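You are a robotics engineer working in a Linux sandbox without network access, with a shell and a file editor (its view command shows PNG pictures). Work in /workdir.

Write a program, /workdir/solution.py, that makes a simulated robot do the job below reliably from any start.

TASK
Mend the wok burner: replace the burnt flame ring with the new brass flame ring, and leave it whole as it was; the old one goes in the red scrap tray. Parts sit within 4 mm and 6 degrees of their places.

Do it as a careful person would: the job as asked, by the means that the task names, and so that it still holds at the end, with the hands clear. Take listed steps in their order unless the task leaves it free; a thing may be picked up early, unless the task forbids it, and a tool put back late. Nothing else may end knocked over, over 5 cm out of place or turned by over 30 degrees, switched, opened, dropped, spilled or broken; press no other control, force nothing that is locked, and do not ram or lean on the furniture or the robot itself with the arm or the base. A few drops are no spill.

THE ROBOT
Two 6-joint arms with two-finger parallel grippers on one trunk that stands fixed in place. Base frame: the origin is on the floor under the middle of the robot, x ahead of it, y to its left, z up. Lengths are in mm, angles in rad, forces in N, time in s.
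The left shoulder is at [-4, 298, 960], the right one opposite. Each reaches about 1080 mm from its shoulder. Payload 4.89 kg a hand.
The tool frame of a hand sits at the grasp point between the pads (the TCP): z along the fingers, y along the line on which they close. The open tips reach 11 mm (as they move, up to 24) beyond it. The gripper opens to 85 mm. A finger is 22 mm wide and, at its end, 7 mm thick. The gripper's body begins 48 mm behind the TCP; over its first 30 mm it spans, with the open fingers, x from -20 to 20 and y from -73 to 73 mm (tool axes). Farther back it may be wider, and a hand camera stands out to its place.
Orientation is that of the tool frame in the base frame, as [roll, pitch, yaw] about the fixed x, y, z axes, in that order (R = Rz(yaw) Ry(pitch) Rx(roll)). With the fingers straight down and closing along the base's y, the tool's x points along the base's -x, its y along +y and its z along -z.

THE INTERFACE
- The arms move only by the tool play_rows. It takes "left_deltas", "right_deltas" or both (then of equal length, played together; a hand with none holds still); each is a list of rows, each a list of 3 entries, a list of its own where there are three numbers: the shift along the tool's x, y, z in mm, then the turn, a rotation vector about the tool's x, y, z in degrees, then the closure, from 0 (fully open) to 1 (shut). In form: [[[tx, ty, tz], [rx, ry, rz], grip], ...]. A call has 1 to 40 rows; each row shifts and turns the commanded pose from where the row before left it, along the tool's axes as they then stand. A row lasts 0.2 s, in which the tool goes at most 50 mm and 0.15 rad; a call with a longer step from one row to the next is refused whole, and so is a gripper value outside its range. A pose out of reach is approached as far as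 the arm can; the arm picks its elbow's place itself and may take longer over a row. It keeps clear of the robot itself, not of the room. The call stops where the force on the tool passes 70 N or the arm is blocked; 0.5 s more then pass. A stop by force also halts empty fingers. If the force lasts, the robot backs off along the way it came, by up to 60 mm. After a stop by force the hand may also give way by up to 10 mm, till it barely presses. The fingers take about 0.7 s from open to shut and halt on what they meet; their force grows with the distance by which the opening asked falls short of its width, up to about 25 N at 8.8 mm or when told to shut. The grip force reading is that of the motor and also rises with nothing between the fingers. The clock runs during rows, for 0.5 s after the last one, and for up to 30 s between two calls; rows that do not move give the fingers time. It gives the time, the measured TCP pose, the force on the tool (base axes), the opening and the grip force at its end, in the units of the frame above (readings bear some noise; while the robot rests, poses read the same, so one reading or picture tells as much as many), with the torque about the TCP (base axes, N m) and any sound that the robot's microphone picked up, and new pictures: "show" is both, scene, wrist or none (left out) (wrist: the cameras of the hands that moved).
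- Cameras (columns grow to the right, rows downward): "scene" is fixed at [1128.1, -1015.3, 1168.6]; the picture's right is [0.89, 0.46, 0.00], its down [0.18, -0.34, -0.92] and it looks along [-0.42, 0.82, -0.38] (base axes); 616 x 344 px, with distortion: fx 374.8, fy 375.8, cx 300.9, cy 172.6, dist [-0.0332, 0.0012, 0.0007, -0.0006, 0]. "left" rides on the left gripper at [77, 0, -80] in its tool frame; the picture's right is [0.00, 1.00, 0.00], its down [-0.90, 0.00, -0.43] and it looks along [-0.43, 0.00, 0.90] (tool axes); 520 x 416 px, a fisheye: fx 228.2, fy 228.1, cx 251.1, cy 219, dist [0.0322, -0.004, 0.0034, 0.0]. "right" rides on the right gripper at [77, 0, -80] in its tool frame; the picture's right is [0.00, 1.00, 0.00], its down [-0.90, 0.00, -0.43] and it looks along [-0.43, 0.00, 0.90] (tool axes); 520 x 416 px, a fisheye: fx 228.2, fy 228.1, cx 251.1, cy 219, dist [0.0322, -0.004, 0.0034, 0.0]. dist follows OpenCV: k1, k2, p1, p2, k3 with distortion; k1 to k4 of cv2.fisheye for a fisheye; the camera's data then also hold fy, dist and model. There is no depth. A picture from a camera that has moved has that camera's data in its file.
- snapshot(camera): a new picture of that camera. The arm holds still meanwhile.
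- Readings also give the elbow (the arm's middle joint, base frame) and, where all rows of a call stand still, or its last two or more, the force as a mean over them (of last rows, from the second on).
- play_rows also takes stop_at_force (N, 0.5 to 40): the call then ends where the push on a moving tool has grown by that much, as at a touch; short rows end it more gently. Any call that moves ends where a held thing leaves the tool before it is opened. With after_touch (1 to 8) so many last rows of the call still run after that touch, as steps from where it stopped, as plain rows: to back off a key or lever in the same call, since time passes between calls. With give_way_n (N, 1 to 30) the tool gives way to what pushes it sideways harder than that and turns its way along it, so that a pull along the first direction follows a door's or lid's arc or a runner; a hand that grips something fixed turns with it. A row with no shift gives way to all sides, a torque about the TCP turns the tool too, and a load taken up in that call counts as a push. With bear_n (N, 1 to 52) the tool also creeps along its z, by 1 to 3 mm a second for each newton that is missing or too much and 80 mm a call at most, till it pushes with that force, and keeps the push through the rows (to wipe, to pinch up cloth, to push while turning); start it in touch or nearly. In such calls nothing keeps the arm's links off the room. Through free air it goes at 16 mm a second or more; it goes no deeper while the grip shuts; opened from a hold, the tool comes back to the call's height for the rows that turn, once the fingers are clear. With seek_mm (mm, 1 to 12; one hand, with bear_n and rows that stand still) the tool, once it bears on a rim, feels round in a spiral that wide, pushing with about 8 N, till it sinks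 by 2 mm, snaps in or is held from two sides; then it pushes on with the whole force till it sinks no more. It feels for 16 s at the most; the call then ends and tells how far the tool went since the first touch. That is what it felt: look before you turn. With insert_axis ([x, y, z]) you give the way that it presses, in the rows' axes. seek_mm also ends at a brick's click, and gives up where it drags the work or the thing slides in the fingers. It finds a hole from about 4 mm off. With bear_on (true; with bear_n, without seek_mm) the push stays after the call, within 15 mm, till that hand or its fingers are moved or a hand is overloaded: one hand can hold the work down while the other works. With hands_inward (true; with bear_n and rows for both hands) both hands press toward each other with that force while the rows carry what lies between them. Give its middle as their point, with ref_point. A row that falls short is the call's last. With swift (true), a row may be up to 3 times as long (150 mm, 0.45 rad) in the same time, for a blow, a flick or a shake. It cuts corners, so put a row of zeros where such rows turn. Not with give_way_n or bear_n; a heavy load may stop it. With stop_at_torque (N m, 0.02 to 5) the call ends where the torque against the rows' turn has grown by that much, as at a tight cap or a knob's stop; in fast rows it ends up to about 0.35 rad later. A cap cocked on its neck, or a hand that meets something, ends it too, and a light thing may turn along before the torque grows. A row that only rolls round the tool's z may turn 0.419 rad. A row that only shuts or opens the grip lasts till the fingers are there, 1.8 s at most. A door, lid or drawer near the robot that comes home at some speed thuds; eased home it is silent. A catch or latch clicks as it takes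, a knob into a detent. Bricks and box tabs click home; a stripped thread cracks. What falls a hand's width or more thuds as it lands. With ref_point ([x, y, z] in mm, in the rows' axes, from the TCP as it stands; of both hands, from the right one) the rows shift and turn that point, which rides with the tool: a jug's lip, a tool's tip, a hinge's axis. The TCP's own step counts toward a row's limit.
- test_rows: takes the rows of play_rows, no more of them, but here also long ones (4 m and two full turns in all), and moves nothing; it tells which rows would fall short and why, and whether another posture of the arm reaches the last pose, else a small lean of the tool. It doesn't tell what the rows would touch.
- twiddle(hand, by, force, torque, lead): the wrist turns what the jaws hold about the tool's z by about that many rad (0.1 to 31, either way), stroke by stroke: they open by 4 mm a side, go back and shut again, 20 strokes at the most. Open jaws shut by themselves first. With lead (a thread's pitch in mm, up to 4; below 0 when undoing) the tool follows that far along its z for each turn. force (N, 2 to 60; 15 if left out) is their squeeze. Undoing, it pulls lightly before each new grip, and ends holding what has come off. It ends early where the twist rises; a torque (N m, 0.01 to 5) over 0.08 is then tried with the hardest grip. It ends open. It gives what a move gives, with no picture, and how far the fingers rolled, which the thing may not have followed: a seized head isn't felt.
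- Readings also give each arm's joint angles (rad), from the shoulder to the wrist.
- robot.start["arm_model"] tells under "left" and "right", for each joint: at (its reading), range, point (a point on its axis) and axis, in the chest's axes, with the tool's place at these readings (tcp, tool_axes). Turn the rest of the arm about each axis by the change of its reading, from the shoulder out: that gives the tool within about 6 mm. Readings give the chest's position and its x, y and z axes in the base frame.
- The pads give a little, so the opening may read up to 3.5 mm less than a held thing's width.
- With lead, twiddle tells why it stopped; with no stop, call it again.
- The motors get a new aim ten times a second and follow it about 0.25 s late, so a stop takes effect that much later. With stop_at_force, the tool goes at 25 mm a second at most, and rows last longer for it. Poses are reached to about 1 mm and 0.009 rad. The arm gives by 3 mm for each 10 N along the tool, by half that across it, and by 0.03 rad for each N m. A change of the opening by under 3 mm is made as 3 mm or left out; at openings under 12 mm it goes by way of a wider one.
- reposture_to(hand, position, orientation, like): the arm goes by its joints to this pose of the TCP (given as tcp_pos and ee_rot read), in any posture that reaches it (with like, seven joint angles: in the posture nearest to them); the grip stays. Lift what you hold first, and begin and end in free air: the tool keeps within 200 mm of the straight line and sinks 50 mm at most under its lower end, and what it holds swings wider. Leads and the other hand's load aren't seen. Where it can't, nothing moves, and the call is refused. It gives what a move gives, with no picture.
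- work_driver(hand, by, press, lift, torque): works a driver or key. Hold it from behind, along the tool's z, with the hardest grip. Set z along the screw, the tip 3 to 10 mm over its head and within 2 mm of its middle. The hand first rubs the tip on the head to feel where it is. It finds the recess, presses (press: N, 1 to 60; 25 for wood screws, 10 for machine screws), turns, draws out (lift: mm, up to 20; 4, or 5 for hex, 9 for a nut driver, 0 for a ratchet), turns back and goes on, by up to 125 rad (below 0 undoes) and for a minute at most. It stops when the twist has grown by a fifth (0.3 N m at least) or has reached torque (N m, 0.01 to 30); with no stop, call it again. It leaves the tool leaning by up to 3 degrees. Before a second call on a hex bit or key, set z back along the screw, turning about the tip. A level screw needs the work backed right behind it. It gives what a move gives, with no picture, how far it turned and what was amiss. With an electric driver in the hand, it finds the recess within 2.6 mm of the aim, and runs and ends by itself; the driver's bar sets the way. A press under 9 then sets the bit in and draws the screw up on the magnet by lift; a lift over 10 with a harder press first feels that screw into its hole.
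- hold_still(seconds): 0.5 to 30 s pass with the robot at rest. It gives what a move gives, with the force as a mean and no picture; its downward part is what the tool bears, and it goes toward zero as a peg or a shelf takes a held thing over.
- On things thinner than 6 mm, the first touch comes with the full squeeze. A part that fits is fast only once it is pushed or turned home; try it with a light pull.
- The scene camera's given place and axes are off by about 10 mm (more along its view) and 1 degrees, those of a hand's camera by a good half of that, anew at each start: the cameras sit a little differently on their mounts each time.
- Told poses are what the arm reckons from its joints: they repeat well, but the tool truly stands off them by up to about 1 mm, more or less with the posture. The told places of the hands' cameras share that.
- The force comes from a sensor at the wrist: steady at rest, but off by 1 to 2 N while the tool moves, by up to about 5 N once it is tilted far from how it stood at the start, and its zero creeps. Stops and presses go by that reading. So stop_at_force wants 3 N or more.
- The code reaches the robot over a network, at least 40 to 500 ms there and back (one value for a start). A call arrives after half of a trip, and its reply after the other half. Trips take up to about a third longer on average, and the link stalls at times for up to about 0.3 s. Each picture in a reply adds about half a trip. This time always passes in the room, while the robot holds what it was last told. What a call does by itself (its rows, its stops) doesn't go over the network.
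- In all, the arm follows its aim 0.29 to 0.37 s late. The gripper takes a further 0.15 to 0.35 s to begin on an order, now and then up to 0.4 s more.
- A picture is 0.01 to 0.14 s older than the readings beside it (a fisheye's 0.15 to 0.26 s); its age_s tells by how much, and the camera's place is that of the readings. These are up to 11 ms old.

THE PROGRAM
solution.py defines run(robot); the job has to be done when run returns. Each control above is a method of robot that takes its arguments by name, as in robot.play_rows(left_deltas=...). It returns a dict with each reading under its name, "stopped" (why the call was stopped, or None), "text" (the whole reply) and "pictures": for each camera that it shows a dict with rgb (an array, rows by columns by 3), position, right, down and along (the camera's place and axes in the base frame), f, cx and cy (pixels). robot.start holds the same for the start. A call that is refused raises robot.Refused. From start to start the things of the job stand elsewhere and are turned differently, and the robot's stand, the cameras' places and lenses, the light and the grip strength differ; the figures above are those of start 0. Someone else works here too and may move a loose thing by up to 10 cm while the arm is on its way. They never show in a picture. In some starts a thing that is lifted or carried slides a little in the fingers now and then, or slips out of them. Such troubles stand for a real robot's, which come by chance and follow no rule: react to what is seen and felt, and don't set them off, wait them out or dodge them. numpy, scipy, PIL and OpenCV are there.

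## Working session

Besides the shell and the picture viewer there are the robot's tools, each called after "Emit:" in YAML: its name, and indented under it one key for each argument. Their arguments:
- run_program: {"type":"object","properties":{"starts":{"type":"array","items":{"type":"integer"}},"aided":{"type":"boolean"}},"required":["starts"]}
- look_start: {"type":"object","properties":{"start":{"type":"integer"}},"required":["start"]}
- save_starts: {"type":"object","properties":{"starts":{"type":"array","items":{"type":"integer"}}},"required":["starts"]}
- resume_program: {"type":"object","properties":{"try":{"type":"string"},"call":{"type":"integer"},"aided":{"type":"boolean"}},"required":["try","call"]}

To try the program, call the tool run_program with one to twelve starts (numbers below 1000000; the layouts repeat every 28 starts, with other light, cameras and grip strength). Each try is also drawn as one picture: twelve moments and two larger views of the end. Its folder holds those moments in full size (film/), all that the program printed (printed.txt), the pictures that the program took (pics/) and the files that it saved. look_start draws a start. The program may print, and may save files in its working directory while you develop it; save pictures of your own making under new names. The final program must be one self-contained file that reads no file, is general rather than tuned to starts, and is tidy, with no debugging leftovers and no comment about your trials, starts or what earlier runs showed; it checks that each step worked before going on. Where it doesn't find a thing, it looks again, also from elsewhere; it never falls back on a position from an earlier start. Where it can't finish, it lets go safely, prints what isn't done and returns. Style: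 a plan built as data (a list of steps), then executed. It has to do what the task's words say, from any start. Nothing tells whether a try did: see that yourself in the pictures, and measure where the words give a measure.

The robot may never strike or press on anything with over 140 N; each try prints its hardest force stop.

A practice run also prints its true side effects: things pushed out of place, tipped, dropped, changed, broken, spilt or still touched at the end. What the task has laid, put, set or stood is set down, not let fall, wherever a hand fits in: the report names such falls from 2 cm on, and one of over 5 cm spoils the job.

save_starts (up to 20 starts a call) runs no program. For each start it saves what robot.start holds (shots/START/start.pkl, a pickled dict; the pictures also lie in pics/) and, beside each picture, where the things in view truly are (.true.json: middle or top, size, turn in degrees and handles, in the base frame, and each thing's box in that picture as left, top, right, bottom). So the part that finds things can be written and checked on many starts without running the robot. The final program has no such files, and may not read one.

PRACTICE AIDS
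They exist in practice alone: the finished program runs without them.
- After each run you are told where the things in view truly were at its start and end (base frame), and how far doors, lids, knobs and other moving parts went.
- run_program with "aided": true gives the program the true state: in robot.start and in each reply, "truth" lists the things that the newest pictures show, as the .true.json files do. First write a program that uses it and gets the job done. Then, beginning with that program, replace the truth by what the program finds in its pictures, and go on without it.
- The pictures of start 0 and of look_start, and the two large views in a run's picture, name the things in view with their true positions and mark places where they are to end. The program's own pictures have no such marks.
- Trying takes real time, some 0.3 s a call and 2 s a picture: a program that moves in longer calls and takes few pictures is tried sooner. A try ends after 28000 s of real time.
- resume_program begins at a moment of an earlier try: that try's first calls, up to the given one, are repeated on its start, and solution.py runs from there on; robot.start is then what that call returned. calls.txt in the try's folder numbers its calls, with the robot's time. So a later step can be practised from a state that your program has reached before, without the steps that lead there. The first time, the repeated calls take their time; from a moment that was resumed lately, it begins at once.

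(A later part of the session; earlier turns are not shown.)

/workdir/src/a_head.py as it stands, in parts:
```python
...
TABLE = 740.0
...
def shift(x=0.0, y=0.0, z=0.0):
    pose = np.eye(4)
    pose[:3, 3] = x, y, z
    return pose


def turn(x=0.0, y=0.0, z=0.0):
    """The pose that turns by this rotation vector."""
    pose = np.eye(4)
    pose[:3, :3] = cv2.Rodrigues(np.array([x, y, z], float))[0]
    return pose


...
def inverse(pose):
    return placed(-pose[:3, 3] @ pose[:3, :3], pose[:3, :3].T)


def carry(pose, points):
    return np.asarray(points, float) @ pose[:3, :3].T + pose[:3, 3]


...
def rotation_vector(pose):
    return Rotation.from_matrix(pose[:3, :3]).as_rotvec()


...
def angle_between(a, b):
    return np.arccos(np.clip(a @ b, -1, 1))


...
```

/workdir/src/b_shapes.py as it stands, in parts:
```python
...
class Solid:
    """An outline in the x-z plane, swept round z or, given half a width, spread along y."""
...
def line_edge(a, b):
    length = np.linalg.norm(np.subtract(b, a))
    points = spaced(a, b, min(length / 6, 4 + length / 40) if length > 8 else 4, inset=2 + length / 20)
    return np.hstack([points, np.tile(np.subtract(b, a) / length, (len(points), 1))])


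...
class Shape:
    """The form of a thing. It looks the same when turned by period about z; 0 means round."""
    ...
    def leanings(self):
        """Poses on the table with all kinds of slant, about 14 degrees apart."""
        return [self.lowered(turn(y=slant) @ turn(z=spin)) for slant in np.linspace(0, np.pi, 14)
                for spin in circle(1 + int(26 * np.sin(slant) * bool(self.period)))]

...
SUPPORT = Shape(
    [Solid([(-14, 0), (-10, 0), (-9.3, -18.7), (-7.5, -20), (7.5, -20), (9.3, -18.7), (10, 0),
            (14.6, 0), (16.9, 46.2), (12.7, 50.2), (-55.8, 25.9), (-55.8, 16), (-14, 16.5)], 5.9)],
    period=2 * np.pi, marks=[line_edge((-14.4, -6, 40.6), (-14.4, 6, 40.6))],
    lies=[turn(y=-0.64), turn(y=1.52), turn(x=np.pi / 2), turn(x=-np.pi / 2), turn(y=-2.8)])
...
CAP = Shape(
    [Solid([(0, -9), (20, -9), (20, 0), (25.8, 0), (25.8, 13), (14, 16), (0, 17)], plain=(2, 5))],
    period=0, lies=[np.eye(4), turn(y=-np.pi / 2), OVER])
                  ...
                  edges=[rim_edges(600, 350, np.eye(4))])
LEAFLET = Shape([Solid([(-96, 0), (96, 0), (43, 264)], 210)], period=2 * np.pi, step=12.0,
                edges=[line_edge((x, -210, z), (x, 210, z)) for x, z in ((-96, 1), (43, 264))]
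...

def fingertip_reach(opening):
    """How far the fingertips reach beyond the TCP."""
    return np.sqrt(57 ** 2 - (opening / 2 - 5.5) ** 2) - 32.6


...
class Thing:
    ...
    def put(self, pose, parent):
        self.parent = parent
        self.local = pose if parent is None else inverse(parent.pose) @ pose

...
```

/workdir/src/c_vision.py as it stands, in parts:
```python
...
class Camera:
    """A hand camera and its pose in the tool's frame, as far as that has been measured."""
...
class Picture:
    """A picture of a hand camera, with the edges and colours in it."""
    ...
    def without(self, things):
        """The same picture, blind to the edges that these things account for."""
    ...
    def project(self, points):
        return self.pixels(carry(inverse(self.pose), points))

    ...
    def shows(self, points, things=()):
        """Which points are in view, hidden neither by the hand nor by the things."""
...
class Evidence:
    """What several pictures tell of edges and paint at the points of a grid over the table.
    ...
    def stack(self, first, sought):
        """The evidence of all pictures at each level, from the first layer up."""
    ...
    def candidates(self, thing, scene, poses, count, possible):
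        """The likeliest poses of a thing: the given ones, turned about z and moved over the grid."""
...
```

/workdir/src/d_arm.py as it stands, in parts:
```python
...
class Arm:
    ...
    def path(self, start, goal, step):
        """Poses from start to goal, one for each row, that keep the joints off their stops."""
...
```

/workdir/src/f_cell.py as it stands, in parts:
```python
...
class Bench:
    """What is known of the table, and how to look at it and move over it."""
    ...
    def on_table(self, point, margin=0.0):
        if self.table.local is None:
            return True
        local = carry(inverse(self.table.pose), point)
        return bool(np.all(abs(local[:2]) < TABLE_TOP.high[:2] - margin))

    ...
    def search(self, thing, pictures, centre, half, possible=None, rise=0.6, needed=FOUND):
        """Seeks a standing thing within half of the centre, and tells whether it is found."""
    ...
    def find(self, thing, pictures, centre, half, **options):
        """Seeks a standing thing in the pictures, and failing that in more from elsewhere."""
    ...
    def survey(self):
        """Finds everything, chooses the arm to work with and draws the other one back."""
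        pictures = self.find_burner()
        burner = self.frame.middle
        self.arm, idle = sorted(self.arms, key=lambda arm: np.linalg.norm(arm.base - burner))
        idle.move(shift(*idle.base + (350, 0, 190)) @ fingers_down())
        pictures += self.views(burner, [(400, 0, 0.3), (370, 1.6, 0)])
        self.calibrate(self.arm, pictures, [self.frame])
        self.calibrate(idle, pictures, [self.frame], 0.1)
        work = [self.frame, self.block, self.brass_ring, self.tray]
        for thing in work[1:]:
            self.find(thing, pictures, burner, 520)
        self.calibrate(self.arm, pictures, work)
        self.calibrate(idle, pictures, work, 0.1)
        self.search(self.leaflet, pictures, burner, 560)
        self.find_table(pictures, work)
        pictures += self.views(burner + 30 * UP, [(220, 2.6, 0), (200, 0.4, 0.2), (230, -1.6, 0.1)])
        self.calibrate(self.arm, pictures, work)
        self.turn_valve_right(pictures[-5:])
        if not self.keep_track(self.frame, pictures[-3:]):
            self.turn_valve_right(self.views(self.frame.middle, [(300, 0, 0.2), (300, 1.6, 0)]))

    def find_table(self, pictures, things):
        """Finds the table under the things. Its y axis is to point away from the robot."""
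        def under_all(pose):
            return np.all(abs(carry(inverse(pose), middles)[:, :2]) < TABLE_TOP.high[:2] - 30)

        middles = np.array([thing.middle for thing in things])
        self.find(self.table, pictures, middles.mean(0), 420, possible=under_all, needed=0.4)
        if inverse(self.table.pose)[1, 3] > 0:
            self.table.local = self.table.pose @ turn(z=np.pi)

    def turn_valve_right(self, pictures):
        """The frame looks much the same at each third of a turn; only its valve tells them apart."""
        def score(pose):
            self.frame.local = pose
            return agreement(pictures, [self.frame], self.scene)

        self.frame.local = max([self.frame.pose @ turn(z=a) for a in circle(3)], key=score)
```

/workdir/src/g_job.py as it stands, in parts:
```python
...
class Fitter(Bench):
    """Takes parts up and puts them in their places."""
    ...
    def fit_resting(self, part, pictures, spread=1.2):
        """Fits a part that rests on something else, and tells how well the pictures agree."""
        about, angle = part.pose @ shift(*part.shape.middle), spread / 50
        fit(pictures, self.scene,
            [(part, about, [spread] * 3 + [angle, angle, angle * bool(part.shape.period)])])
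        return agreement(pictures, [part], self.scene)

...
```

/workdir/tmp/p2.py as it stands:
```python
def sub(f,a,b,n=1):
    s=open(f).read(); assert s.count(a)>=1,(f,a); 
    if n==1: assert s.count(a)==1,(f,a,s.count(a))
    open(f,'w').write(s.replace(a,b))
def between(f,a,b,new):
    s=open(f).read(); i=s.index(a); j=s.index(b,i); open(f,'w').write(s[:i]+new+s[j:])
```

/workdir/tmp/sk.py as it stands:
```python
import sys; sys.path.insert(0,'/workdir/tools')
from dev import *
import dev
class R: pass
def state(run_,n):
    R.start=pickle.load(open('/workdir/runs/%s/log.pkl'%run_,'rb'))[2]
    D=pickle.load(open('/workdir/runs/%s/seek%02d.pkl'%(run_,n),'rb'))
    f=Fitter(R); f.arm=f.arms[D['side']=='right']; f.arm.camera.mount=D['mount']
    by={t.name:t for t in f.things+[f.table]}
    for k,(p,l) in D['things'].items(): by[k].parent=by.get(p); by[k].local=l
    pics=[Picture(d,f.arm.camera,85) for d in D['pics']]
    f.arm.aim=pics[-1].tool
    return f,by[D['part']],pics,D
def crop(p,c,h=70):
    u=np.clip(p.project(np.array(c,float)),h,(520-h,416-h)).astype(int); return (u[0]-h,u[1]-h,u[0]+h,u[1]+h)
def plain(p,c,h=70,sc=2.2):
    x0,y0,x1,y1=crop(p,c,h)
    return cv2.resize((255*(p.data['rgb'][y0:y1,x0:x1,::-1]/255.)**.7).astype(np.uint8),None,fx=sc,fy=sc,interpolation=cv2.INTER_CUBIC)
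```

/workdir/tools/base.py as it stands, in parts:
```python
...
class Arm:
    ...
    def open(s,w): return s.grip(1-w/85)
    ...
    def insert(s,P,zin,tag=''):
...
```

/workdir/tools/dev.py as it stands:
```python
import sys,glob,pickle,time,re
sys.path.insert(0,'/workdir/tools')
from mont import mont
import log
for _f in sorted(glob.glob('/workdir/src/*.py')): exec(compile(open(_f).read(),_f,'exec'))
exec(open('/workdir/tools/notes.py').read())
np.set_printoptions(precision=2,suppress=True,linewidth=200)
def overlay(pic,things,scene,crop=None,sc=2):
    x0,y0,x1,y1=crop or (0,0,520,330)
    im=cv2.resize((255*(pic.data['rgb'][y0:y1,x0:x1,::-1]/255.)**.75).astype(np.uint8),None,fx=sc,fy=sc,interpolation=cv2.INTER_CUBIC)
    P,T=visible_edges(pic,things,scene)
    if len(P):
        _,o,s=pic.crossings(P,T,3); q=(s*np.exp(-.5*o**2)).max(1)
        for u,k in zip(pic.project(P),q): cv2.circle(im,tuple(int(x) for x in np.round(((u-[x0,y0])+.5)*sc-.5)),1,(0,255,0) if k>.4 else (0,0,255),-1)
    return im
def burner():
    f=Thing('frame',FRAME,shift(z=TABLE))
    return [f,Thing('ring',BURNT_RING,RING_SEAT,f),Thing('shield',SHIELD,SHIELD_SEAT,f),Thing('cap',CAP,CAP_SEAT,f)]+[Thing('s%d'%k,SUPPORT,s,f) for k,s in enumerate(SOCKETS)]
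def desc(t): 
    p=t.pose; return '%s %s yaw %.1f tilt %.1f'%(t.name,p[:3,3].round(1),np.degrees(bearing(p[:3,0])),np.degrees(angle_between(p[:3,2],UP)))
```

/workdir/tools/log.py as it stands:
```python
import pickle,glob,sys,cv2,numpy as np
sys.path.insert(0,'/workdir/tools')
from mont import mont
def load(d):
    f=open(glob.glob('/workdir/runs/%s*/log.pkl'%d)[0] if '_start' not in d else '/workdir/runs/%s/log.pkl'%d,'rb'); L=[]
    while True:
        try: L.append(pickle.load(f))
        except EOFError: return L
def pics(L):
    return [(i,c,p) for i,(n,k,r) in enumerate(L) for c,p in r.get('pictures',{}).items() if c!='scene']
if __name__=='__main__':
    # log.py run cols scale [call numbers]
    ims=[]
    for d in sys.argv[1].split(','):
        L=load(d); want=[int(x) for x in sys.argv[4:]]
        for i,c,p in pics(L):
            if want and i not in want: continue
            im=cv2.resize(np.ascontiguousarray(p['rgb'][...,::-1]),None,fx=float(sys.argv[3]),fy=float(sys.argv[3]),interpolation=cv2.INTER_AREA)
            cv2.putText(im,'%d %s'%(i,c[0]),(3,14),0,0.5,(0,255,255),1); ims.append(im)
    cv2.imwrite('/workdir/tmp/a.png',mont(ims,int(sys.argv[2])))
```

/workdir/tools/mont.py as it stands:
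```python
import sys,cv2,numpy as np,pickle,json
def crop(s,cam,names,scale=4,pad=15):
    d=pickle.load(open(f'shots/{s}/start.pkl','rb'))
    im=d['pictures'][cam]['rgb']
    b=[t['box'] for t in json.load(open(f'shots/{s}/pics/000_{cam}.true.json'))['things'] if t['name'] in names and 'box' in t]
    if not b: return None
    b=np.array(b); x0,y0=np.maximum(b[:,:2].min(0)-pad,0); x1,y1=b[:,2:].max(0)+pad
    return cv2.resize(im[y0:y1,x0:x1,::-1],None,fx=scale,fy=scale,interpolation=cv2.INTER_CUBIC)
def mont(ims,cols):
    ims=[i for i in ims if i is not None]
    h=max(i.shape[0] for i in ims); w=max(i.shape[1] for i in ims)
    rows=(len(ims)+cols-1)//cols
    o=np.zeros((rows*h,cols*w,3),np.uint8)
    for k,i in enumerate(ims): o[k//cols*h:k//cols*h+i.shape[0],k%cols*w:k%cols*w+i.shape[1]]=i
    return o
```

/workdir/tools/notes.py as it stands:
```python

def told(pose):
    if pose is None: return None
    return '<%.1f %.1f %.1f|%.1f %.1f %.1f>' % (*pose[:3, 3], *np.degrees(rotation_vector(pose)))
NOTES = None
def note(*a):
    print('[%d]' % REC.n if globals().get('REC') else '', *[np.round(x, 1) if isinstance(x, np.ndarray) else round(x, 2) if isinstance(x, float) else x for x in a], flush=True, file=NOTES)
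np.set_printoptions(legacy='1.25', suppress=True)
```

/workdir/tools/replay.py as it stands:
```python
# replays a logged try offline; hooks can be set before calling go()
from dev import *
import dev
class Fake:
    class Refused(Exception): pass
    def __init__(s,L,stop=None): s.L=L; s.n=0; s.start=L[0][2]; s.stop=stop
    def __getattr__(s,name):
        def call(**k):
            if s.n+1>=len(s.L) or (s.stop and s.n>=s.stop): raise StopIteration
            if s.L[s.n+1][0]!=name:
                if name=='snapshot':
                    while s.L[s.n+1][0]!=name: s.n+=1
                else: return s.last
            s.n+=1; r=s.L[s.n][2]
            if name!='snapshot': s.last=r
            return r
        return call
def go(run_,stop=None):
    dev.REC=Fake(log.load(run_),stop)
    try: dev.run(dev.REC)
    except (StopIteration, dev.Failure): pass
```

```bash
cd /workdir && cat > tmp/q.py <<'E'
exec(open('/workdir/tmp/sk.py').read())
f,part,pics,D=state('020_start24',5)
print(D['truth'])
best=[]
for a in (-0.82,):
  for yaw in (-77,-82):
    part.put(shift(770,-449,835)@turn(z=np.radians(yaw))@turn(y=a)@shift(*-SUPPORT.middle),f.table)
    s=f.fit_resting(part,pics,2); print(s,desc(part),part.middle); best.append((s,part.pose))
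T24=max(best,key=lambda x:x[0])[1]
cases=[]
for r in sorted(glob.glob('/workdir/runs/020_*')):
    r=r.split('/')[-1]; Ds=[pickle.load(open(x,'rb')) for x in sorted(glob.glob('/workdir/runs/%s/seek*.pkl'%r))]
    shape=lambda D: SUPPORT if 'support' in D['part'] else CAP
    good={}
    for D in Ds:
        m=carry(D['result'],shape(D).middle)
        if any(np.linalg.norm(m-t['centre'])<3 for t in D['truth'] or []): good.setdefault((D['part'],D['hints'][-1].tobytes(),tuple(np.round(m/20))),[]).append((D['score'],D['result']))
    for n,D in enumerate(Ds,1):
        T=None
        for (p,_,_),v in good.items():
            pose=max(v,key=lambda x:x[0])[1]; m=carry(pose,shape(D).middle)
            if p==D['part'] and any(np.linalg.norm(m-t['centre'])<3 for t in D['truth'] or []): T=pose
        if r=='020_start24' and n>=5: T=T24
        if T is not None and np.abs(carry(T,shape(D).middle)-D['centre'])[:2].max()>D['half']-25: inside=False
        else: inside=T is not None
        cases.append((r,n,T,inside)); print(r,n,D['part'],len(D['pics']),D['half'],inside,T is not None,round(D['score'],2))
pickle.dump(cases,open('/workdir/tmp/cases20.pkl','wb'))
E
python tmp/q.py | awk '{printf "%s | ", $0} NR%2==0{print ""}'; grep -B22 -m1 "seek pan support 1" runs/020_start25/notes.txt | cut -c1-120
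```

```text
[{'name': 'pan support', 'centre': [770.0, -449.0, 835.0], 'size': [73.0, 12.0, 70.0], 'yaw': -77.0, 'tilt': 47, 'foot_top_z': [784.0, 886.0]}] | 0.6348903339027171 pan support 3 [ 774.  -473.9  838.5] yaw -77.3 tilt 46.5 [ 769.88 -449.91  834.86] | 
0.6311292020535736 pan support 3 [ 774.  -473.9  838.6] yaw -77.3 tilt 46.5 [ 769.88 -449.92  834.87] | 020_start20 1 pan support 1 4 150 True True 0.42 | 
020_start20 2 pan support 1 5 75 True True 0.45 | 020_start20 3 pan support 1 4 150 True True 0.44 | 
020_start20 4 pan support 1 5 75 True True 0.47 | 020_start22 1 burner cap 4 150 True True 0.41 | 
020_start22 2 burner cap 5 75 True True 0.42 | 020_start22 3 burner cap 4 150 True True 0.34 | 
020_start22 4 burner cap 4 150 False False 0.31 | 020_start22 5 burner cap 4 150 True True 0.43 | 
020_start22 6 burner cap 5 75 True True 0.42 | 020_start22 7 burner cap 4 150 False False 0.0 | 
020_start22 8 burner cap 3 150 False False 0.35 | 020_start22 9 burner cap 4 150 False False 0.35 | 
020_start22 10 burner cap 3 150 False False 0.36 | 020_start22 11 burner cap 1 75 False False 0.61 | 
020_start24 1 pan support 2 4 150 True True 0.56 | 020_start24 2 pan support 2 5 75 True True 0.57 | 
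020_start24 3 pan support 2 4 150 True True 0.62 | 020_start24 4 pan support 2 5 75 True True 0.67 | 
020_start24 5 pan support 3 4 150 True True 0.0 | 020_start24 6 pan support 3 4 150 True True 0.33 | 
020_start24 7 pan support 3 4 150 False True 0.31 | 020_start24 8 pan support 3 4 150 False True 0.0 | 
020_start24 9 pan support 3 4 150 False True 0.0 | 020_start24 10 pan support 3 4 150 False True 0.0 | 
020_start24 11 pan support 3 4 150 False True 0.35 | 020_start24 12 pan support 3 3 150 False True 0.35 | 
020_start24 13 pan support 3 4 150 False True 0.0 | 020_start24 14 pan support 3 3 150 False True 0.31 | 
020_start24 15 pan support 3 4 150 False True 0.0 | 020_start24 16 pan support 3 4 150 False True 0.32 | 
020_start24 17 pan support 3 4 150 False True 0.0 | 020_start24 18 pan support 3 4 150 False True 0.0 | 
020_start24 19 pan support 3 4 150 False True 0.4 | 020_start24 20 pan support 3 1 75 False True 0.61 | 
020_start25 1 pan support 1 4 150 True True 0.39 | 020_start25 2 pan support 1 5 75 False False 0.26 | 
020_start25 3 pan support 1 4 150 True True 0.44 | 020_start25 4 pan support 1 5 75 True True 0.47 | 
020_start25 5 pan support 2 4 150 True True 0.43 | 020_start25 6 pan support 2 5 75 True True 0.56 | 
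020_start26 1 pan support 1 4 150 False False 0.0 | 020_start26 2 pan support 1 4 150 False False 0.0 | 
020_start26 3 pan support 1 4 150 True True 0.68 | 020_start26 4 pan support 1 5 75 True True 0.69 | 
020_start26 5 pan support 2 4 150 True True 0.63 | 020_start26 6 pan support 2 5 75 True True 0.62 | 
020_start26 7 pan support 3 4 150 True True 0.58 | 020_start26 8 pan support 3 5 75 True True 0.58 | 
020_start27 1 pan support 2 4 150 False True 0.31 | 020_start27 2 pan support 2 4 150 True True 0.61 | 
020_start27 3 pan support 2 5 75 True True 0.62 | [35]       try 0.51 71 0.02 False <857.1 -292.6 825.0|-0.4 0.2 35.5>
[35]       try 0.02 -60 0.02 False <681.5 -312.2 823.7|4.6 -1.0 153.5>
[35]       try 0.07 -61 0.02 False <624.4 -141.0 765.7|-0.6 -0.6 43.2>
[35]       try 0.15 -43 0.02 False <621.6 -137.8 767.3|-0.2 -2.3 -134.6>
[35]       try 0.35 45 0.06 True <879.3 -129.8 754.2|102.3 35.3 -107.6>
[35]       try 0.26 11 0.06 True <885.5 -141.4 746.6|-52.6 -90.5 90.6>
[35]       try 0.41 66 0.06 True <881.1 -120.3 759.9|14.5 -34.7 43.9>
[35]       try 0.29 21 0.06 True <845.8 -104.9 746.8|88.3 -20.2 -20.2>
[35]       try 0.39 72 0.06 True <862.1 -139.6 782.9|62.4 -149.1 10.8>
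[35]       try 0.12 -32 0.06 False <907.3 -248.7 760.4|17.9 -33.6 54.1>
[35]       try 0.37 26 0.0 False <820.8 -148.4 765.8|20.3 -8.6 -39.3>
[35]       try 0.36 25 0.0 False <835.2 -174.1 774.3|-3.5 -16.1 136.7>
[35]       try 0.25 -21 0.0 True <880.8 -183.6 760.8|-18.5 30.8 139.6>
[35]       try 0.34 17 0.0 True <878.6 -200.0 762.2|18.4 -19.3 -42.5>
[35]       try 0.3 -1 0.0 False <867.4 -193.9 762.0|-85.7 10.1 110.9>
[35]       try 0.31 5 0.0 False <776.9 -106.6 766.1|-19.9 -18.0 135.8>
[35]       try 0.31 3 0.0 True <889.4 -195.6 761.2|0.7 10.8 -64.0>
[35]       try 0.33 13 0.0 False <880.7 -140.4 742.1|-39.2 -82.1 98.8>
[35]       try 0.31 4 0.0 False <890.4 -222.4 768.1|21.1 -24.7 -45.7>
[35]       try 0.3 -2 0.0 True <862.8 -138.7 795.9|-104.8 -41.6 -92.5>
[35]       try 0.32 8 0.0 True <814.5 -157.8 760.5|-10.6 -32.4 134.1>
[35]       try 0.3 -1 0.0 False <891.9 -213.1 764.0|-9.8 -27.2 132.2>
[35] seek pan support 1 0.39 None <862.1 -139.6 782.9|62.4 -149.1 10.8>
```

```bash
cd /workdir && grep -h "search leaflet" runs/019*/notes.txt runs/020*/notes.txt | cut -c1-60 | paste - - ; cat > tmp/rc.py <<'E'
exec(open('/workdir/tmp/sk.py').read())
cases=[c for c in pickle.load(open('/workdir/tmp/cases20.pkl','rb')) if c[3]]
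want=[('020_start20',1),('020_start22',1),('020_start22',3),('020_start24',3),('020_start24',5),('020_start24',6),('020_start25',1),('020_start25',5),('020_start26',5),('020_start26',7),('020_start27',2)]
k=int(sys.argv[1])
if len(sys.argv)>2: exec(open(sys.argv[2]).read())
for r,n,T,_ in [c for c in cases if c[:2] in want][k::2]:
    f,part,pics,D=state(r,n); part.parent=part.local=None; shape=part.shape
    t=time.time()
    mp=[p.without(f.scene) for p in pics]
    if 'prep' in globals(): prep(f,part,pics,mp,D,r)
    def could(pose):
        gap=min(f.gap(part,pose),carry(pose,shape.skin)[:,2].min()-TABLE); return f.on_table(pose[:3,3]) and -4.5<gap<4.5
    C=Evidence(mp,D['centre'],D['half'],5.0,18).candidates(part,[part],shape.leanings(),40,could)
    err=[(np.linalg.norm(carry(c,shape.middle)-carry(T,shape.middle)),np.linalg.norm(rotation_vector(inverse(T)@c)) if shape.period else angle_between(c[:3,2],T[:3,2])) for c in C]
    hit=[(i,round(a),round(b,2)) for i,(a,b) in enumerate(err) if a<9 and b<0.45]
    print(r,n,len(C),hit,'near',sum(a<25 for a,b in err),'%.0fs'%(time.time()-t),flush=True)
E
export OMP_NUM_THREADS=1 OPENBLAS_NUM_THREADS=1; python tmp/rc.py 0 & python tmp/rc.py 1; wait
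```

```text
[9] search leaflet [0.8, 0.64, 0.24, 0.5] <1123.8 -36.4 740.	[9] search leaflet [0.39, 0.69, 0.6, 0.39] <922.7 552.8 741.
[9] search leaflet [0.65, 0.64, 0.72, 0.65] <841.3 687.3 741	[9] search leaflet [0.79, 0.38, 0.41, 0.45] <872.4 641.8 742
[9] search leaflet [0.82, 0.59, 0.52, 0.59] <1014.0 17.4 740	[9] search leaflet [0.76, 0.64, 0.46, 0.48] <1090.6 7.3 740.
[9] search leaflet [0.69, 0.54, 0.4, 0.51] <919.3 616.9 741.	[9] search leaflet [0.74, 0.31, 0.63, 0.33] <1028.2 -186.4 7
[9] search leaflet [0.81, 0.64, 0.67, 0.68] <991.0 84.0 740.	[9] search leaflet [0.74, 0.73, 0.63, 0.5] <970.5 -99.6 740.
[9] search leaflet [0.79, 0.58, 0.58, 0.63] <674.8 658.4 740	[9] search leaflet [0.79, 0.62, 0.63, 0.58] <1069.9 -211.7 7
[9] search leaflet [0.68, 0.73, 0.66, 0.71] <590.9 -626.4 73	[9] search leaflet [0.78, 0.63, 0.59, 0.56] <1005.6 70.5 741
[9] search leaflet [0.67, 0.62, 0.53, 0.58] <661.0 -697.8 73	
020_start22 1 40 [(0, 6, 0.15), (1, 4, 0.11), (15, 3, 0.42)] near 8 2s
020_start20 1 40 [(1, 1, 0.15)] near 6 9s
020_start24 3 40 [(0, 6, 0.18)] near 18 9s
020_start22 3 40 [(0, 1, 0.11), (4, 8, 0.36), (9, 3, 0.39)] near 10 3s
020_start24 6 40 [] near 0 9s
020_start24 5 40 [(4, 1, 0.17)] near 2 9s
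020_start25 1 40 [] near 2 8s
020_start25 5 40 [(0, 4, 0.16)] near 4 9s
020_start26 5 40 [(2, 3, 0.17), (7, 7, 0.41)] near 22 6s
020_start26 7 40 [(0, 1, 0.13), (10, 9, 0.44)] near 9 7s
020_start27 2 40 [(0, 6, 0.18), (5, 9, 0.34)] near 15 6s
```

```bash
cd /workdir && cat > tmp/q.py <<'E'
exec(open('/workdir/tmp/sk.py').read())
ims=[]
for r in ['020_start20','020_start26','020_start22']:
    f,part,pics,D=state(r,1)
    fh=open('/workdir/runs/%s/log.pkl'%r,'rb'); L=[pickle.load(fh) for _ in range(16)]
    P=[Picture(p,f.arm.camera,85) for i,c,p in log.pics(L) if c==f.arm.side]+pics
    v,y=np.meshgrid(np.arange(310,-12,-1.),np.arange(225,-225,-1.),indexing='ij')
    pts=carry(f.leaflet.pose,np.stack([-96+139*v/298.4,y,264*v/298.4],-1))
    P.sort(key=lambda p:-p.shows(pts[::10,::10].reshape(-1,3)).mean()/np.linalg.norm(p.pose[:3,3]-f.leaflet.middle)**.7)
    for p in P[:2]:
        u=p.project(pts).astype(np.float32); im=cv2.remap(np.ascontiguousarray(p.data['rgb'][...,::-1]),u[...,0],u[...,1],cv2.INTER_CUBIC)
        for k in range(0,311,50): cv2.line(im,(0,310-k),(8,310-k),(0,0,255))
        for k in range(-200,201,50): cv2.line(im,(225-k,314),(225-k,322),(0,0,255))
        ims.append(im)
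fh=open('/workdir/runs/020_start25/log.pkl','rb'); L=[pickle.load(fh) for _ in range(10)]
ims+=[cv2.resize(np.ascontiguousarray(p['rgb'][...,::-1]),(450,322)) for i,c,p in log.pics(L)][:6]
cv2.imwrite('/workdir/tmp/a.png',mont(ims,3))
E
python tmp/q.py; python - <<'E'
import json,glob,numpy as np
for s in range(28):
    T={}
    for f in glob.glob('/workdir/shots/%d/pics/*.true.json'%s):
        for t in json.load(open(f))['things']: T[t['name']]=t
    if 'leaflet' in T:
        b=T['slotted block']['yaw']; R=np.array([[np.cos(np.radians(b)),np.sin(np.radians(b))],[-np.sin(np.radians(b)),np.cos(np.radians(b))]])
        print(s,b,(R@(np.array(T['leaflet']['centre'])-T['wind shield']['centre'])[:2]).round(),T['leaflet']['yaw']-b,T['leaflet']['size'],end=' | ')
E
```

```text
1 0.0 [ -6. 331.] -14.0 [420.0, 193.0, 265.0] | 11 0.0 [125. 294.] 10.0 [420.0, 193.0, 265.0] | 16 0.0 [ 85. 318.] -18.0 [420.0, 193.0, 265.0] | 22 0.0 [-109.  295.] -8.0 [420.0, 193.0, 265.0] | 
```

View /workdir/tmp/a.png

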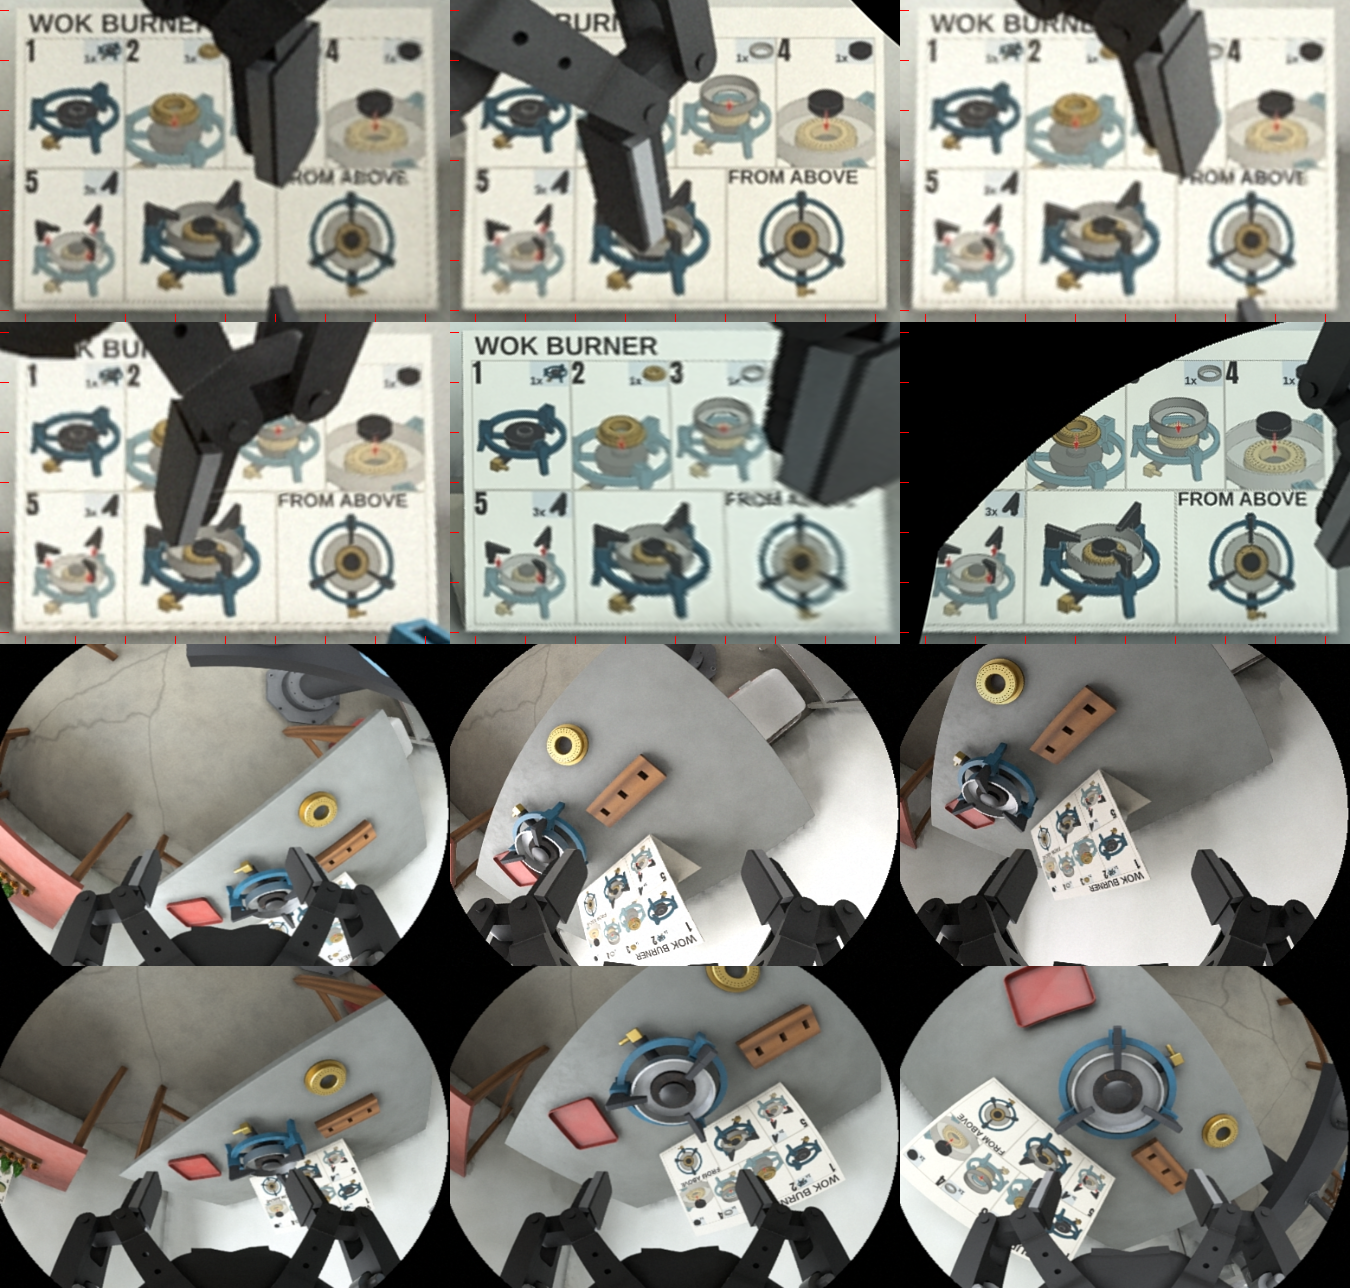

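```bash
cd /workdir && python - <<'E'
exec(open('/workdir/tmp/p2.py').read())
f='src/b_shapes.py'
between(f,"LEAFLET = Shape(","\n\ndef fingertip_reach",'''PAGE = shift(-96, 0, 0) @ turn(y=-1.086)
PANELS = [((1, -210), (1, 210)), ((141, -200), (141, 200)), ((298, -210), (298, 210)),
          *(((1, y), (298, y)) for y in (-210, 210)), ((8, 100), (271, 100)), ((8, -51), (141, -51))]
LEAFLET = Shape([Solid([(-96, 0), (96, 0), (43, 264)], 210)], period=2 * np.pi, step=12.0,
                edges=[line_edge(*carry(PAGE, [(*a, 0), (*b, 0)])) for a, b in PANELS]
                + [Solid([(41, 0)], at=PAGE @ shift(70, -127)).edges()])
''')
f='src/f_cell.py'
sub(f,'''        self.search(self.leaflet, pictures, burner, 560)
        self.find_table(pictures, work)
''','''        self.find_table(pictures, work)
        self.find_leaflet(pictures)
''')
sub(f,'''    def turn_valve_right(''','''    def find_leaflet(self, pictures):
        """Finds the leaflet, if there is one: it stands on the table and faces the robot."""
        def faces_robot(pose):
            return (pose[:3, 0] @ self.table.pose[:3, 1] > 0.7 and self.gap(self.leaflet, pose) > 0
                    and all(map(self.on_table, carry(pose, [(-96, -190, 0), (-96, 190, 0)]))))

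        with suppress(Failure):
            self.find(self.leaflet, pictures, self.frame.middle, 560, possible=faces_robot)

    def turn_valve_right(''')
E
cat > tmp/s2.py <<'E'
import sys,os; sys.path.insert(0,'/workdir/tools')
from replay import *
import dev
k=int(sys.argv[1]); seen=set(); runs=[]
for d in sorted(glob.glob('/workdir/runs/0[12]*_start*'),reverse=True):
    s=d.split('start')[-1]
    if s not in seen and os.path.exists(d+'/log.pkl') and d.split('/')[-1][:3]>='016': seen.add(s); runs.append(d)
for d in runs[k::2]:
    fh=open(d+'/log.pkl','rb'); L=[]
    try:
        for _ in range(22): L.append(pickle.load(fh))
    except EOFError: pass
    out=[]
    dev.note=lambda *a: out.append('%s %s'%(a[1][:7],sorted(a[2])[::-1][:2])+(a[3] if a[1]=='leaflet' else '')) if a[0]=='search' else None
    dev.REC=Fake(L,17); f=Fitter(dev.REC)
    try: f.survey()
    except (StopIteration,Failure) as e: out.append(repr(e))
    tr=[t for n,k_,r in L for t in r.get('truth',[]) if t['name']=='leaflet']
    print(d.split('/')[-1],' '.join(out),tr[0]['centre'] if tr else '',flush=True)
E
export OMP_NUM_THREADS=1 OPENBLAS_NUM_THREADS=1; python tmp/s2.py 0 & python tmp/s2.py 1; wait
```

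```text
020_start27 burner  [0.4, 0.39] slotted [0.92, 0.5] brass f [0.8, 0.37] scrap t [0.6, 0.49] table [0.67, 0.42] leaflet [0.47, 0.36]<1068.9 -199.8 739.8|-0.3 0.0 52.7> [1069.0, -198.0, 873.0]
020_start26 burner  [0.37, 0.35] slotted [0.87, 0.24] brass f [0.8, 0.47] scrap t [0.64, 0.41] table [0.42, 0.4] leaflet [0.56, 0.36]<1005.6 71.4 740.4|-0.0 0.1 36.2> [1004.0, 70.0, 873.0]
020_start25 burner  [0.42, 0.41] slotted [0.69, 0.24] brass f [0.65, 0.44] scrap t [0.63, 0.48] table [0.67, 0.41] leaflet [0.59, 0.35]<973.5 -153.0 739.9|-0.4 0.1 47.0> [974.0, -154.0, 873.0]
020_start24 burner  [0.49, 0.49] slotted [0.9, 0.51] brass f [0.8, 0.5] scrap t [0.69, 0.49] table [0.65, 0.39] leaflet [0.6, 0.34]<1069.9 -211.6 739.9|-0.3 0.1 56.7> [1070.0, -211.0, 873.0]
020_start23 burner  [0.47, 0.46] StopIteration() 
020_start22 burner  [0.63, 0.62] slotted [0.92, 0.46] brass f [0.83, 0.41] scrap t [0.65, 0.51] table [0.75, 0.46] leaflet [0.66, 0.35]<674.1 657.4 741.0|-0.2 -0.0 81.8> [674.0, 658.0, 873.0]
020_start21 burner  [0.45, 0.44] slotted [0.9, 0.3] brass f [0.79, 0.23] scrap t [0.59, 0.47] table [0.75, 0.51] leaflet [0.63, 0.33]<1065.9 -275.0 740.0|-0.3 0.0 50.6> StopIteration() [1066.0, -276.0, 873.0]
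020_start19 burner  [0.46, 0.45] StopIteration() 
020_start1 burner  [0.5, 0.5] slotted [0.89, 0.46] brass f [0.81, 0.25] scrap t [0.75, 0.54] table [0.39, 0.39] StopIteration() [793.0, 655.0, 873.0]
020_start20 burner  [0.47, 0.43] slotted [0.88, 0.27] brass f [0.8, 0.41] scrap t [0.67, 0.52] table [0.69, 0.4] leaflet [0.64, 0.38]<970.1 -99.7 740.5|-0.3 0.1 42.9> [970.0, -100.0, 873.0]
020_start18 burner  [0.55, 0.55] StopIteration() 
019_start6 burner  [0.52, 0.52] slotted [0.91, 0.58] brass f [0.82, 0.35] scrap t [0.65, 0.47] table [0.63, 0.37] leaflet [0.67, 0.34]<1027.8 -186.2 741.1|-0.3 0.1 38.3> 
020_start0 burner  [0.5, 0.49] slotted [0.87, 0.22] brass f [0.78, 0.19] scrap t [0.69, 0.51] table [0.7, 0.43] leaflet [0.65, 0.41]<990.3 83.8 740.7|-0.1 0.1 38.6> StopIteration() [989.0, 83.0, 873.0]
019_start2 burner  [0.48, 0.46] slotted [0.9, 0.32] brass f [0.82, 0.26] scrap t [0.72, 0.44] table [0.68, 0.41] leaflet [0.63, 0.34]<1090.1 7.0 740.9|-0.4 0.1 38.6> 
019_start4 burner  [0.49, 0.49] slotted [0.86, 0.42] brass f [0.79, 0.46] scrap t [0.69, 0.51] table [0.62, 0.44] leaflet [0.57, 0.34]<919.0 617.0 740.7|-0.4 0.1 89.4> 
019_start16 burner  [0.44, 0.36] slotted [0.91, 0.44] brass f [0.8, 0.36] scrap t [0.67, 0.46] table [0.56, 0.5] leaflet [0.65, 0.37]<872.1 642.1 740.7|-0.3 0.1 72.4> 
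019_start17 burner  [0.52, 0.5] slotted [0.9, 0.27] brass f [0.79, 0.38] scrap t [0.64, 0.49] table [0.42, 0.39] leaflet [0.61, 0.37]<1013.3 17.1 740.7|-0.3 0.1 45.5> 
019_start11 burner  [0.39, 0.39] slotted [0.87, 0.46] brass f [0.76, 0.18] scrap t [0.67, 0.46] table [0.56, 0.46] leaflet [0.57, 0.39]<922.8 553.6 740.4|-0.5 0.2 100.5> 
019_start15 burner  [0.53, 0.52] slotted [0.9, 0.53] brass f [0.79, 0.2] scrap t [0.68, 0.5] table [0.53, 0.44] leaflet [0.65, 0.36]<840.7 687.7 741.0|-0.5 0.1 88.2> 
018_start3 burner  [0.51, 0.49] slotted [0.91, 0.46] brass f [0.81, 0.23] scrap t [0.75, 0.5] table [0.66, 0.46] leaflet [0.58, 0.36]<785.4 590.6 740.6|-0.5 0.2 105.4> 
019_start10 burner  [0.46, 0.42] slotted [0.87, 0.2] brass f [0.78, 0.19] scrap t [0.69, 0.49] table [0.46, 0.37] leaflet [0.65, 0.33]<1122.9 -36.6 741.0|-0.3 0.0 50.4> 
017_start13 burner  [0.54, 0.54] slotted [0.9, 0.54] brass f [0.79, 0.37] scrap t [0.67, 0.54] table [0.61, 0.42] leaflet [0.62, 0.33]<1060.9 -142.1 740.8|-0.3 0.0 42.9> 
017_start14 burner  [0.54, 0.53] slotted [0.87, 0.54] brass f [0.8, 0.45] scrap t [0.7, 0.46] table [0.69, 0.43] leaflet [0.61, 0.34]<1074.0 -187.9 741.6|-0.2 0.0 35.6> 
016_start8 burner  [0.56, 0.54] slotted [0.86, 0.19] brass f [0.77, 0.45] scrap t [0.63, 0.49] table [0.65, 0.37] leaflet [0.6, 0.33]<1108.5 -219.0 740.2|-0.3 -0.0 43.7> 
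016_start9 burner  [0.49, 0.48] slotted [0.89, 0.54] brass f [0.83, 0.4] scrap t [0.69, 0.54] table [0.59, 0.36] leaflet [0.63, 0.33]<1038.8 -178.9 740.0|-0.3 0.0 38.5> 
016_start5 burner  [0.52, 0.52] slotted [0.9, 0.21] brass f [0.81, 0.36] scrap t [0.73, 0.53] table [0.69, 0.48] leaflet [0.69, 0.36]<1055.8 -215.6 741.1|-0.3 0.0 32.4> 
016_start7 burner  [0.53, 0.52] slotted [0.89, 0.21] brass f [0.82, 0.4] scrap t [0.73, 0.48] table [0.68, 0.41] leaflet [0.64, 0.34]<978.1 -151.3 740.1|-0.4 0.1 44.3> 
016_start12 burner  [0.51, 0.49] slotted [0.92, 0.53] brass f [0.8, 0.39] scrap t [0.71, 0.57] table [0.59, 0.39] leaflet [0.65, 0.34]<975.6 -172.4 740.4|-0.5 0.1 45.4> 
```

```bash
cd /workdir && cat > tmp/s3.py <<'E'
import sys,os; sys.path.insert(0,'/workdir/tools')
from replay import *
import dev
k=int(sys.argv[1]); seen=set(); runs=[]
for d in sorted(glob.glob('/workdir/runs/0[12]*_start*'),reverse=True):
    s=d.split('start')[-1]
    if s not in seen and s not in('18','19','23') and os.path.exists(d+'/log.pkl') and d.split('/')[-1][:3]>='016': seen.add(s); runs.append(d)
class Done(Exception): pass
def ft(self,pictures,things):
    pickle.dump(dict(pics=[(p.data,p.camera.mount) for p in pictures],things={t.name:(t.parent and t.parent.name,t.local) for t in self.things+[self.table]},start=dev.REC.start),open('/workdir/tmp/sv_%s.pkl'%d.split('start')[-1],'wb')); raise Done
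Bench.find_table=ft
for d in runs[k::2]:
    fh=open(d+'/log.pkl','rb'); L=[]
    try:
        for _ in range(22): L.append(pickle.load(fh))
    except EOFError: pass
    dev.note=lambda *a:None
    dev.REC=Fake(L,17); f=Fitter(dev.REC)
    try: f.survey()
    except (StopIteration,Done) as e: pass
E
cat > tmp/s4.py <<'E'
exec(open('/workdir/tmp/sk.py').read())
def sv(s):
    D=pickle.load(open('/workdir/tmp/sv_%s.pkl'%s,'rb')); R.start=D['start']; f=Fitter(R)
    by={t.name:t for t in f.things+[f.table]}
    for k,(p,l) in D['things'].items(): by[k].parent=by.get(p); by[k].local=l
    f.arm=min(f.arms,key=lambda a:np.linalg.norm(a.base-f.frame.middle))
    return f,[Picture(d,Camera(m),85) for d,m in D['pics']]
if __name__=='__main__':
  for s in sorted(int(x.split('_')[-1][:-4]) for x in glob.glob('/workdir/tmp/sv_*.pkl'))[int(sys.argv[1])::2]:
    f,pics=sv(s); out=[]
    dev.note=lambda *a: out.append('%s'%(a[2:],))
    f.views=lambda *a: []
    try: f.find_table(pics,[f.frame,f.block,f.brass_ring,f.tray]); rel=[told(inverse(f.table.pose)@t.pose)[:12] for t in (f.frame,f.block)]
    except Failure: rel=None
    print(s,*out,rel,flush=True)
E
export OMP_NUM_THREADS=1 OPENBLAS_NUM_THREADS=1; python tmp/s3.py 0 & python tmp/s3.py 1; wait;  python tmp/s4.py 0 & python tmp/s4.py 1; wait
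```

```text
0 ([0.39, 0.42, 0.69, 0.4], '<948.6 -142.5 738.9|0.1 -0.2 135.0>') ['<-7.4 -140.3', '<-281.1 -70.']
1 ([0.38, 0.34, 0.38, 0.29], '<689.0 469.7 738.7|0.0 0.1 0.0>') None
3 ([0.39, 0.66, 0.36, 0.45], '<817.6 420.1 738.3|-0.0 0.0 -0.1>') ['<-19.1 -169.', '<-278.4 -70.']
2 ([0.33, 0.41, 0.7, 0.2], '<947.9 -139.8 739.1|-0.0 -0.1 135.0>') ['<-1.8 -118.1', '<-280.2 -70.']
4 ([0.4, 0.69, 0.36, 0.43], '<822.4 470.5 738.8|0.1 0.0 -0.1>') ['<-11.9 -137.', '<-281.7 -70.']
5 ([0.32, 0.47, 0.68, 0.31], '<878.5 -284.8 738.7|0.1 -0.1 134.9>') ['<-30.5 -130.', '<-281.6 -70.']
6 ([0.31, 0.4, 0.64, 0.33], '<879.3 -281.9 739.5|-0.0 -0.1 135.1>') ['<-24.7 -98.7', '<-279.9 -70.']
7 ([0.32, 0.39, 0.68, 0.35], '<875.9 -283.5 739.1|0.1 -0.0 134.9>') ['<-21.8 -124.', '<-280.8 -70.']
9 ([0.34, 0.66, 0.4, 0.31], '<877.8 -283.3 739.3|0.1 -0.1 134.9>') ['<-24.3 -94.5', '<-281.5 -70.']
8 ([0.33, 0.37, 0.65, 0.32], '<878.5 -283.3 738.8|0.0 -0.1 134.9>') ['<-46.2 -108.', '<-281.3 -70.']
11 ([0.46, 0.48, 0.62, 0.37], '<817.8 420.8 738.7|0.0 -0.0 0.1>') ['<-17.8 -162.', '<-278.7 -70.']
10 ([0.38, 0.48, 0.37, 0.36], '<789.6 19.0 739.5|-0.1 -0.1 134.9>') ['<220.5 -125.', '<-55.2 -70.8']
13 ([0.36, 0.46, 0.62, 0.37], '<878.6 -281.7 739.7|-0.2 -0.2 135.2>') ['<-27.3 -110.', '<-280.2 -70.']
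12 ([0.38, 0.42, 0.61, 0.31], '<877.7 -281.9 739.5|-0.0 -0.1 135.2>') ['<-19.7 -125.', '<-280.7 -70.']
15 ([0.41, 0.45, 0.55, 0.33], '<773.3 471.3 739.2|0.1 0.0 0.2>') ['<-1.7 -104.8', '<-283.2 -70.']
14 ([0.34, 0.71, 0.45, 0.29], '<880.6 -282.6 739.0|-0.0 -0.1 135.1>') ['<-31.3 -112.', '<-282.8 -70.']
16 ([0.5, 0.48, 0.41, 0.58], '<765.7 470.9 739.3|0.0 -0.1 0.1>') ['<23.0 -147.5', '<-276.2 -70.']
17 ([0.4, 0.43, 0.38, 0.35], '<769.6 38.1 739.2|0.0 -0.1 134.9>') ['<246.8 -180.', '<-27.7 -70.6']
20 ([0.36, 0.41, 0.69, 0.32], '<877.9 -284.1 739.3|0.0 -0.2 134.9>') ['<-36.0 -117.', '<-281.5 -70.']
21 ([0.33, 0.51, 0.75, 0.39], '<877.3 -283.7 739.1|0.0 -0.1 135.0>') ['<-17.1 -150.', '<-281.2 -70.']
22 ([0.44, 0.43, 0.74, 0.3], '<771.9 470.2 738.7|0.1 0.1 0.1>') ['<11.6 -108.2', '<-281.7 -70.']
24 ([0.33, 0.43, 0.71, 0.3], '<877.2 -284.3 739.0|0.1 -0.1 134.9>') ['<-19.9 -147.', '<-281.0 -70.']
25 ([0.34, 0.44, 0.69, 0.33], '<877.5 -282.9 739.0|0.1 -0.2 135.1>') ['<-24.7 -122.', '<-281.5 -70.']
26 ([0.41, 0.48, 0.42, 0.28], '<803.9 3.1 739.1|-0.1 -0.0 134.9>') ['<192.0 -148.', '<-75.9 -70.5']
27 ([0.45, 0.36, 0.09, 0.71], '<878.0 -285.7 739.0|0.1 -0.0 135.0>') ['<-3.8 -104.6', '<-282.1 -69.']
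```

```bash
cd /workdir && sed -i 's/middles.mean(0), 420, possible=under_all, needed=0.4)/middles.mean(0), 850, possible=under_all, needed=0.5)/' src/f_cell.py && export OMP_NUM_THREADS=1 OPENBLAS_NUM_THREADS=1; time (python tmp/s4.py 0 & python tmp/s4.py 1; wait)
```

```text
0 ([0.69, 0.42, 0.41, 0.41], '<948.6 -142.5 738.9|0.1 -0.2 135.0>') ['<-7.4 -140.3', '<-281.1 -70.']
1 ([0.69, 0.37, 0.28, 0.36], '<819.7 469.7 738.1|0.0 0.2 0.0>') ['<-22.0 -146.', '<-281.0 -70.']
3 ([0.68, 0.46, 0.38, 0.36], '<820.4 420.1 738.2|-0.0 0.1 -0.1>') ['<-21.9 -169.', '<-281.2 -70.']
2 ([0.7, 0.41, 0.38, 0.33], '<947.9 -139.8 739.1|-0.1 -0.1 135.0>') ['<-1.8 -118.1', '<-280.1 -70.']
4 ([0.69, 0.36, 0.4, 0.33], '<822.3 470.5 738.8|0.1 0.0 -0.1>') ['<-11.7 -137.', '<-281.5 -70.']
5 ([0.68, 0.47, 0.32, 0.24], '<878.5 -284.8 738.7|0.1 -0.1 134.9>') ['<-30.4 -130.', '<-281.6 -70.']
6 ([0.64, 0.31, 0.4, 0.21], '<879.2 -281.8 739.5|-0.0 -0.1 135.1>') ['<-24.7 -98.7', '<-279.8 -70.']
7 ([0.68, 0.39, 0.31, 0.37], '<875.8 -283.4 739.1|0.1 -0.0 134.9>') ['<-21.7 -124.', '<-280.6 -70.']
8 ([0.65, 0.39, 0.37, 0.33], '<878.5 -283.4 738.8|0.0 -0.1 134.9>') ['<-46.3 -108.', '<-281.3 -70.']
9 ([0.66, 0.43, 0.34, 0.26], '<877.9 -283.3 739.3|0.1 -0.1 134.9>') ['<-24.3 -94.5', '<-281.5 -70.']
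11 ([0.62, 0.48, 0.46, 0.27], '<816.9 420.9 738.7|0.0 -0.1 0.1>') ['<-16.9 -162.', '<-277.8 -70.']
10 ([0.75, 0.49, 0.38, 0.31], '<948.2 -139.9 739.2|-0.1 -0.2 134.9>') ['<-4.1 -125.9', '<-279.7 -70.']
13 ([0.62, 0.46, 0.35, 0.35], '<878.6 -281.6 739.7|-0.2 -0.2 135.2>') ['<-27.2 -110.', '<-280.1 -70.']
12 ([0.61, 0.42, 0.39, 0.34], '<877.7 -281.9 739.4|-0.0 -0.1 135.2>') ['<-19.7 -125.', '<-280.7 -70.']
15 ([0.55, 0.42, 0.45, 0.26], '<772.5 471.3 739.1|0.1 -0.0 0.2>') ['<-0.8 -104.8', '<-282.4 -69.']
14 ([0.71, 0.35, 0.35, 0.44], '<880.5 -282.6 739.0|-0.0 -0.1 135.1>') ['<-31.2 -112.', '<-282.7 -70.']
17 ([0.7, 0.43, 0.4, 0.37], '<948.5 -141.6 739.1|0.0 -0.2 134.9>') ['<-6.8 -180.5', '<-281.2 -70.']
16 ([0.59, 0.5, 0.41, 0.45], '<765.0 470.9 739.3|0.0 -0.1 0.1>') ['<23.7 -147.5', '<-275.4 -70.']
20 ([0.69, 0.34, 0.42, 0.32], '<877.9 -284.1 739.3|0.0 -0.2 134.9>') ['<-36.0 -117.', '<-281.5 -70.']
21 ([0.75, 0.52, 0.32, 0.31], '<877.2 -283.7 739.1|0.0 -0.1 135.0>') ['<-17.1 -150.', '<-281.1 -70.']
22 ([0.74, 0.44, 0.43, 0.3], '<771.4 470.2 738.7|0.1 0.1 0.1>') ['<12.1 -108.2', '<-281.2 -70.']
24 ([0.71, 0.45, 0.35, 0.28], '<877.2 -284.3 739.0|0.1 -0.1 134.9>') ['<-19.9 -147.', '<-281.0 -70.']
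25 ([0.69, 0.42, 0.35, 0.29], '<877.4 -282.9 739.0|0.1 -0.2 135.0>') ['<-24.6 -122.', '<-281.4 -70.']
26 ([0.73, 0.47, 0.41, 0.39], '<949.6 -143.0 739.1|-0.0 -0.1 134.9>') ['<-14.3 -148.', '<-282.2 -70.']
27 ([0.71, 0.45, 0.28, 0.35], '<877.8 -285.6 739.0|0.1 -0.0 134.9>') ['<-3.4 -104.6', '<-281.7 -70.']
real	0m12.024s
user	0m22.752s
sys	0m0.392s
```

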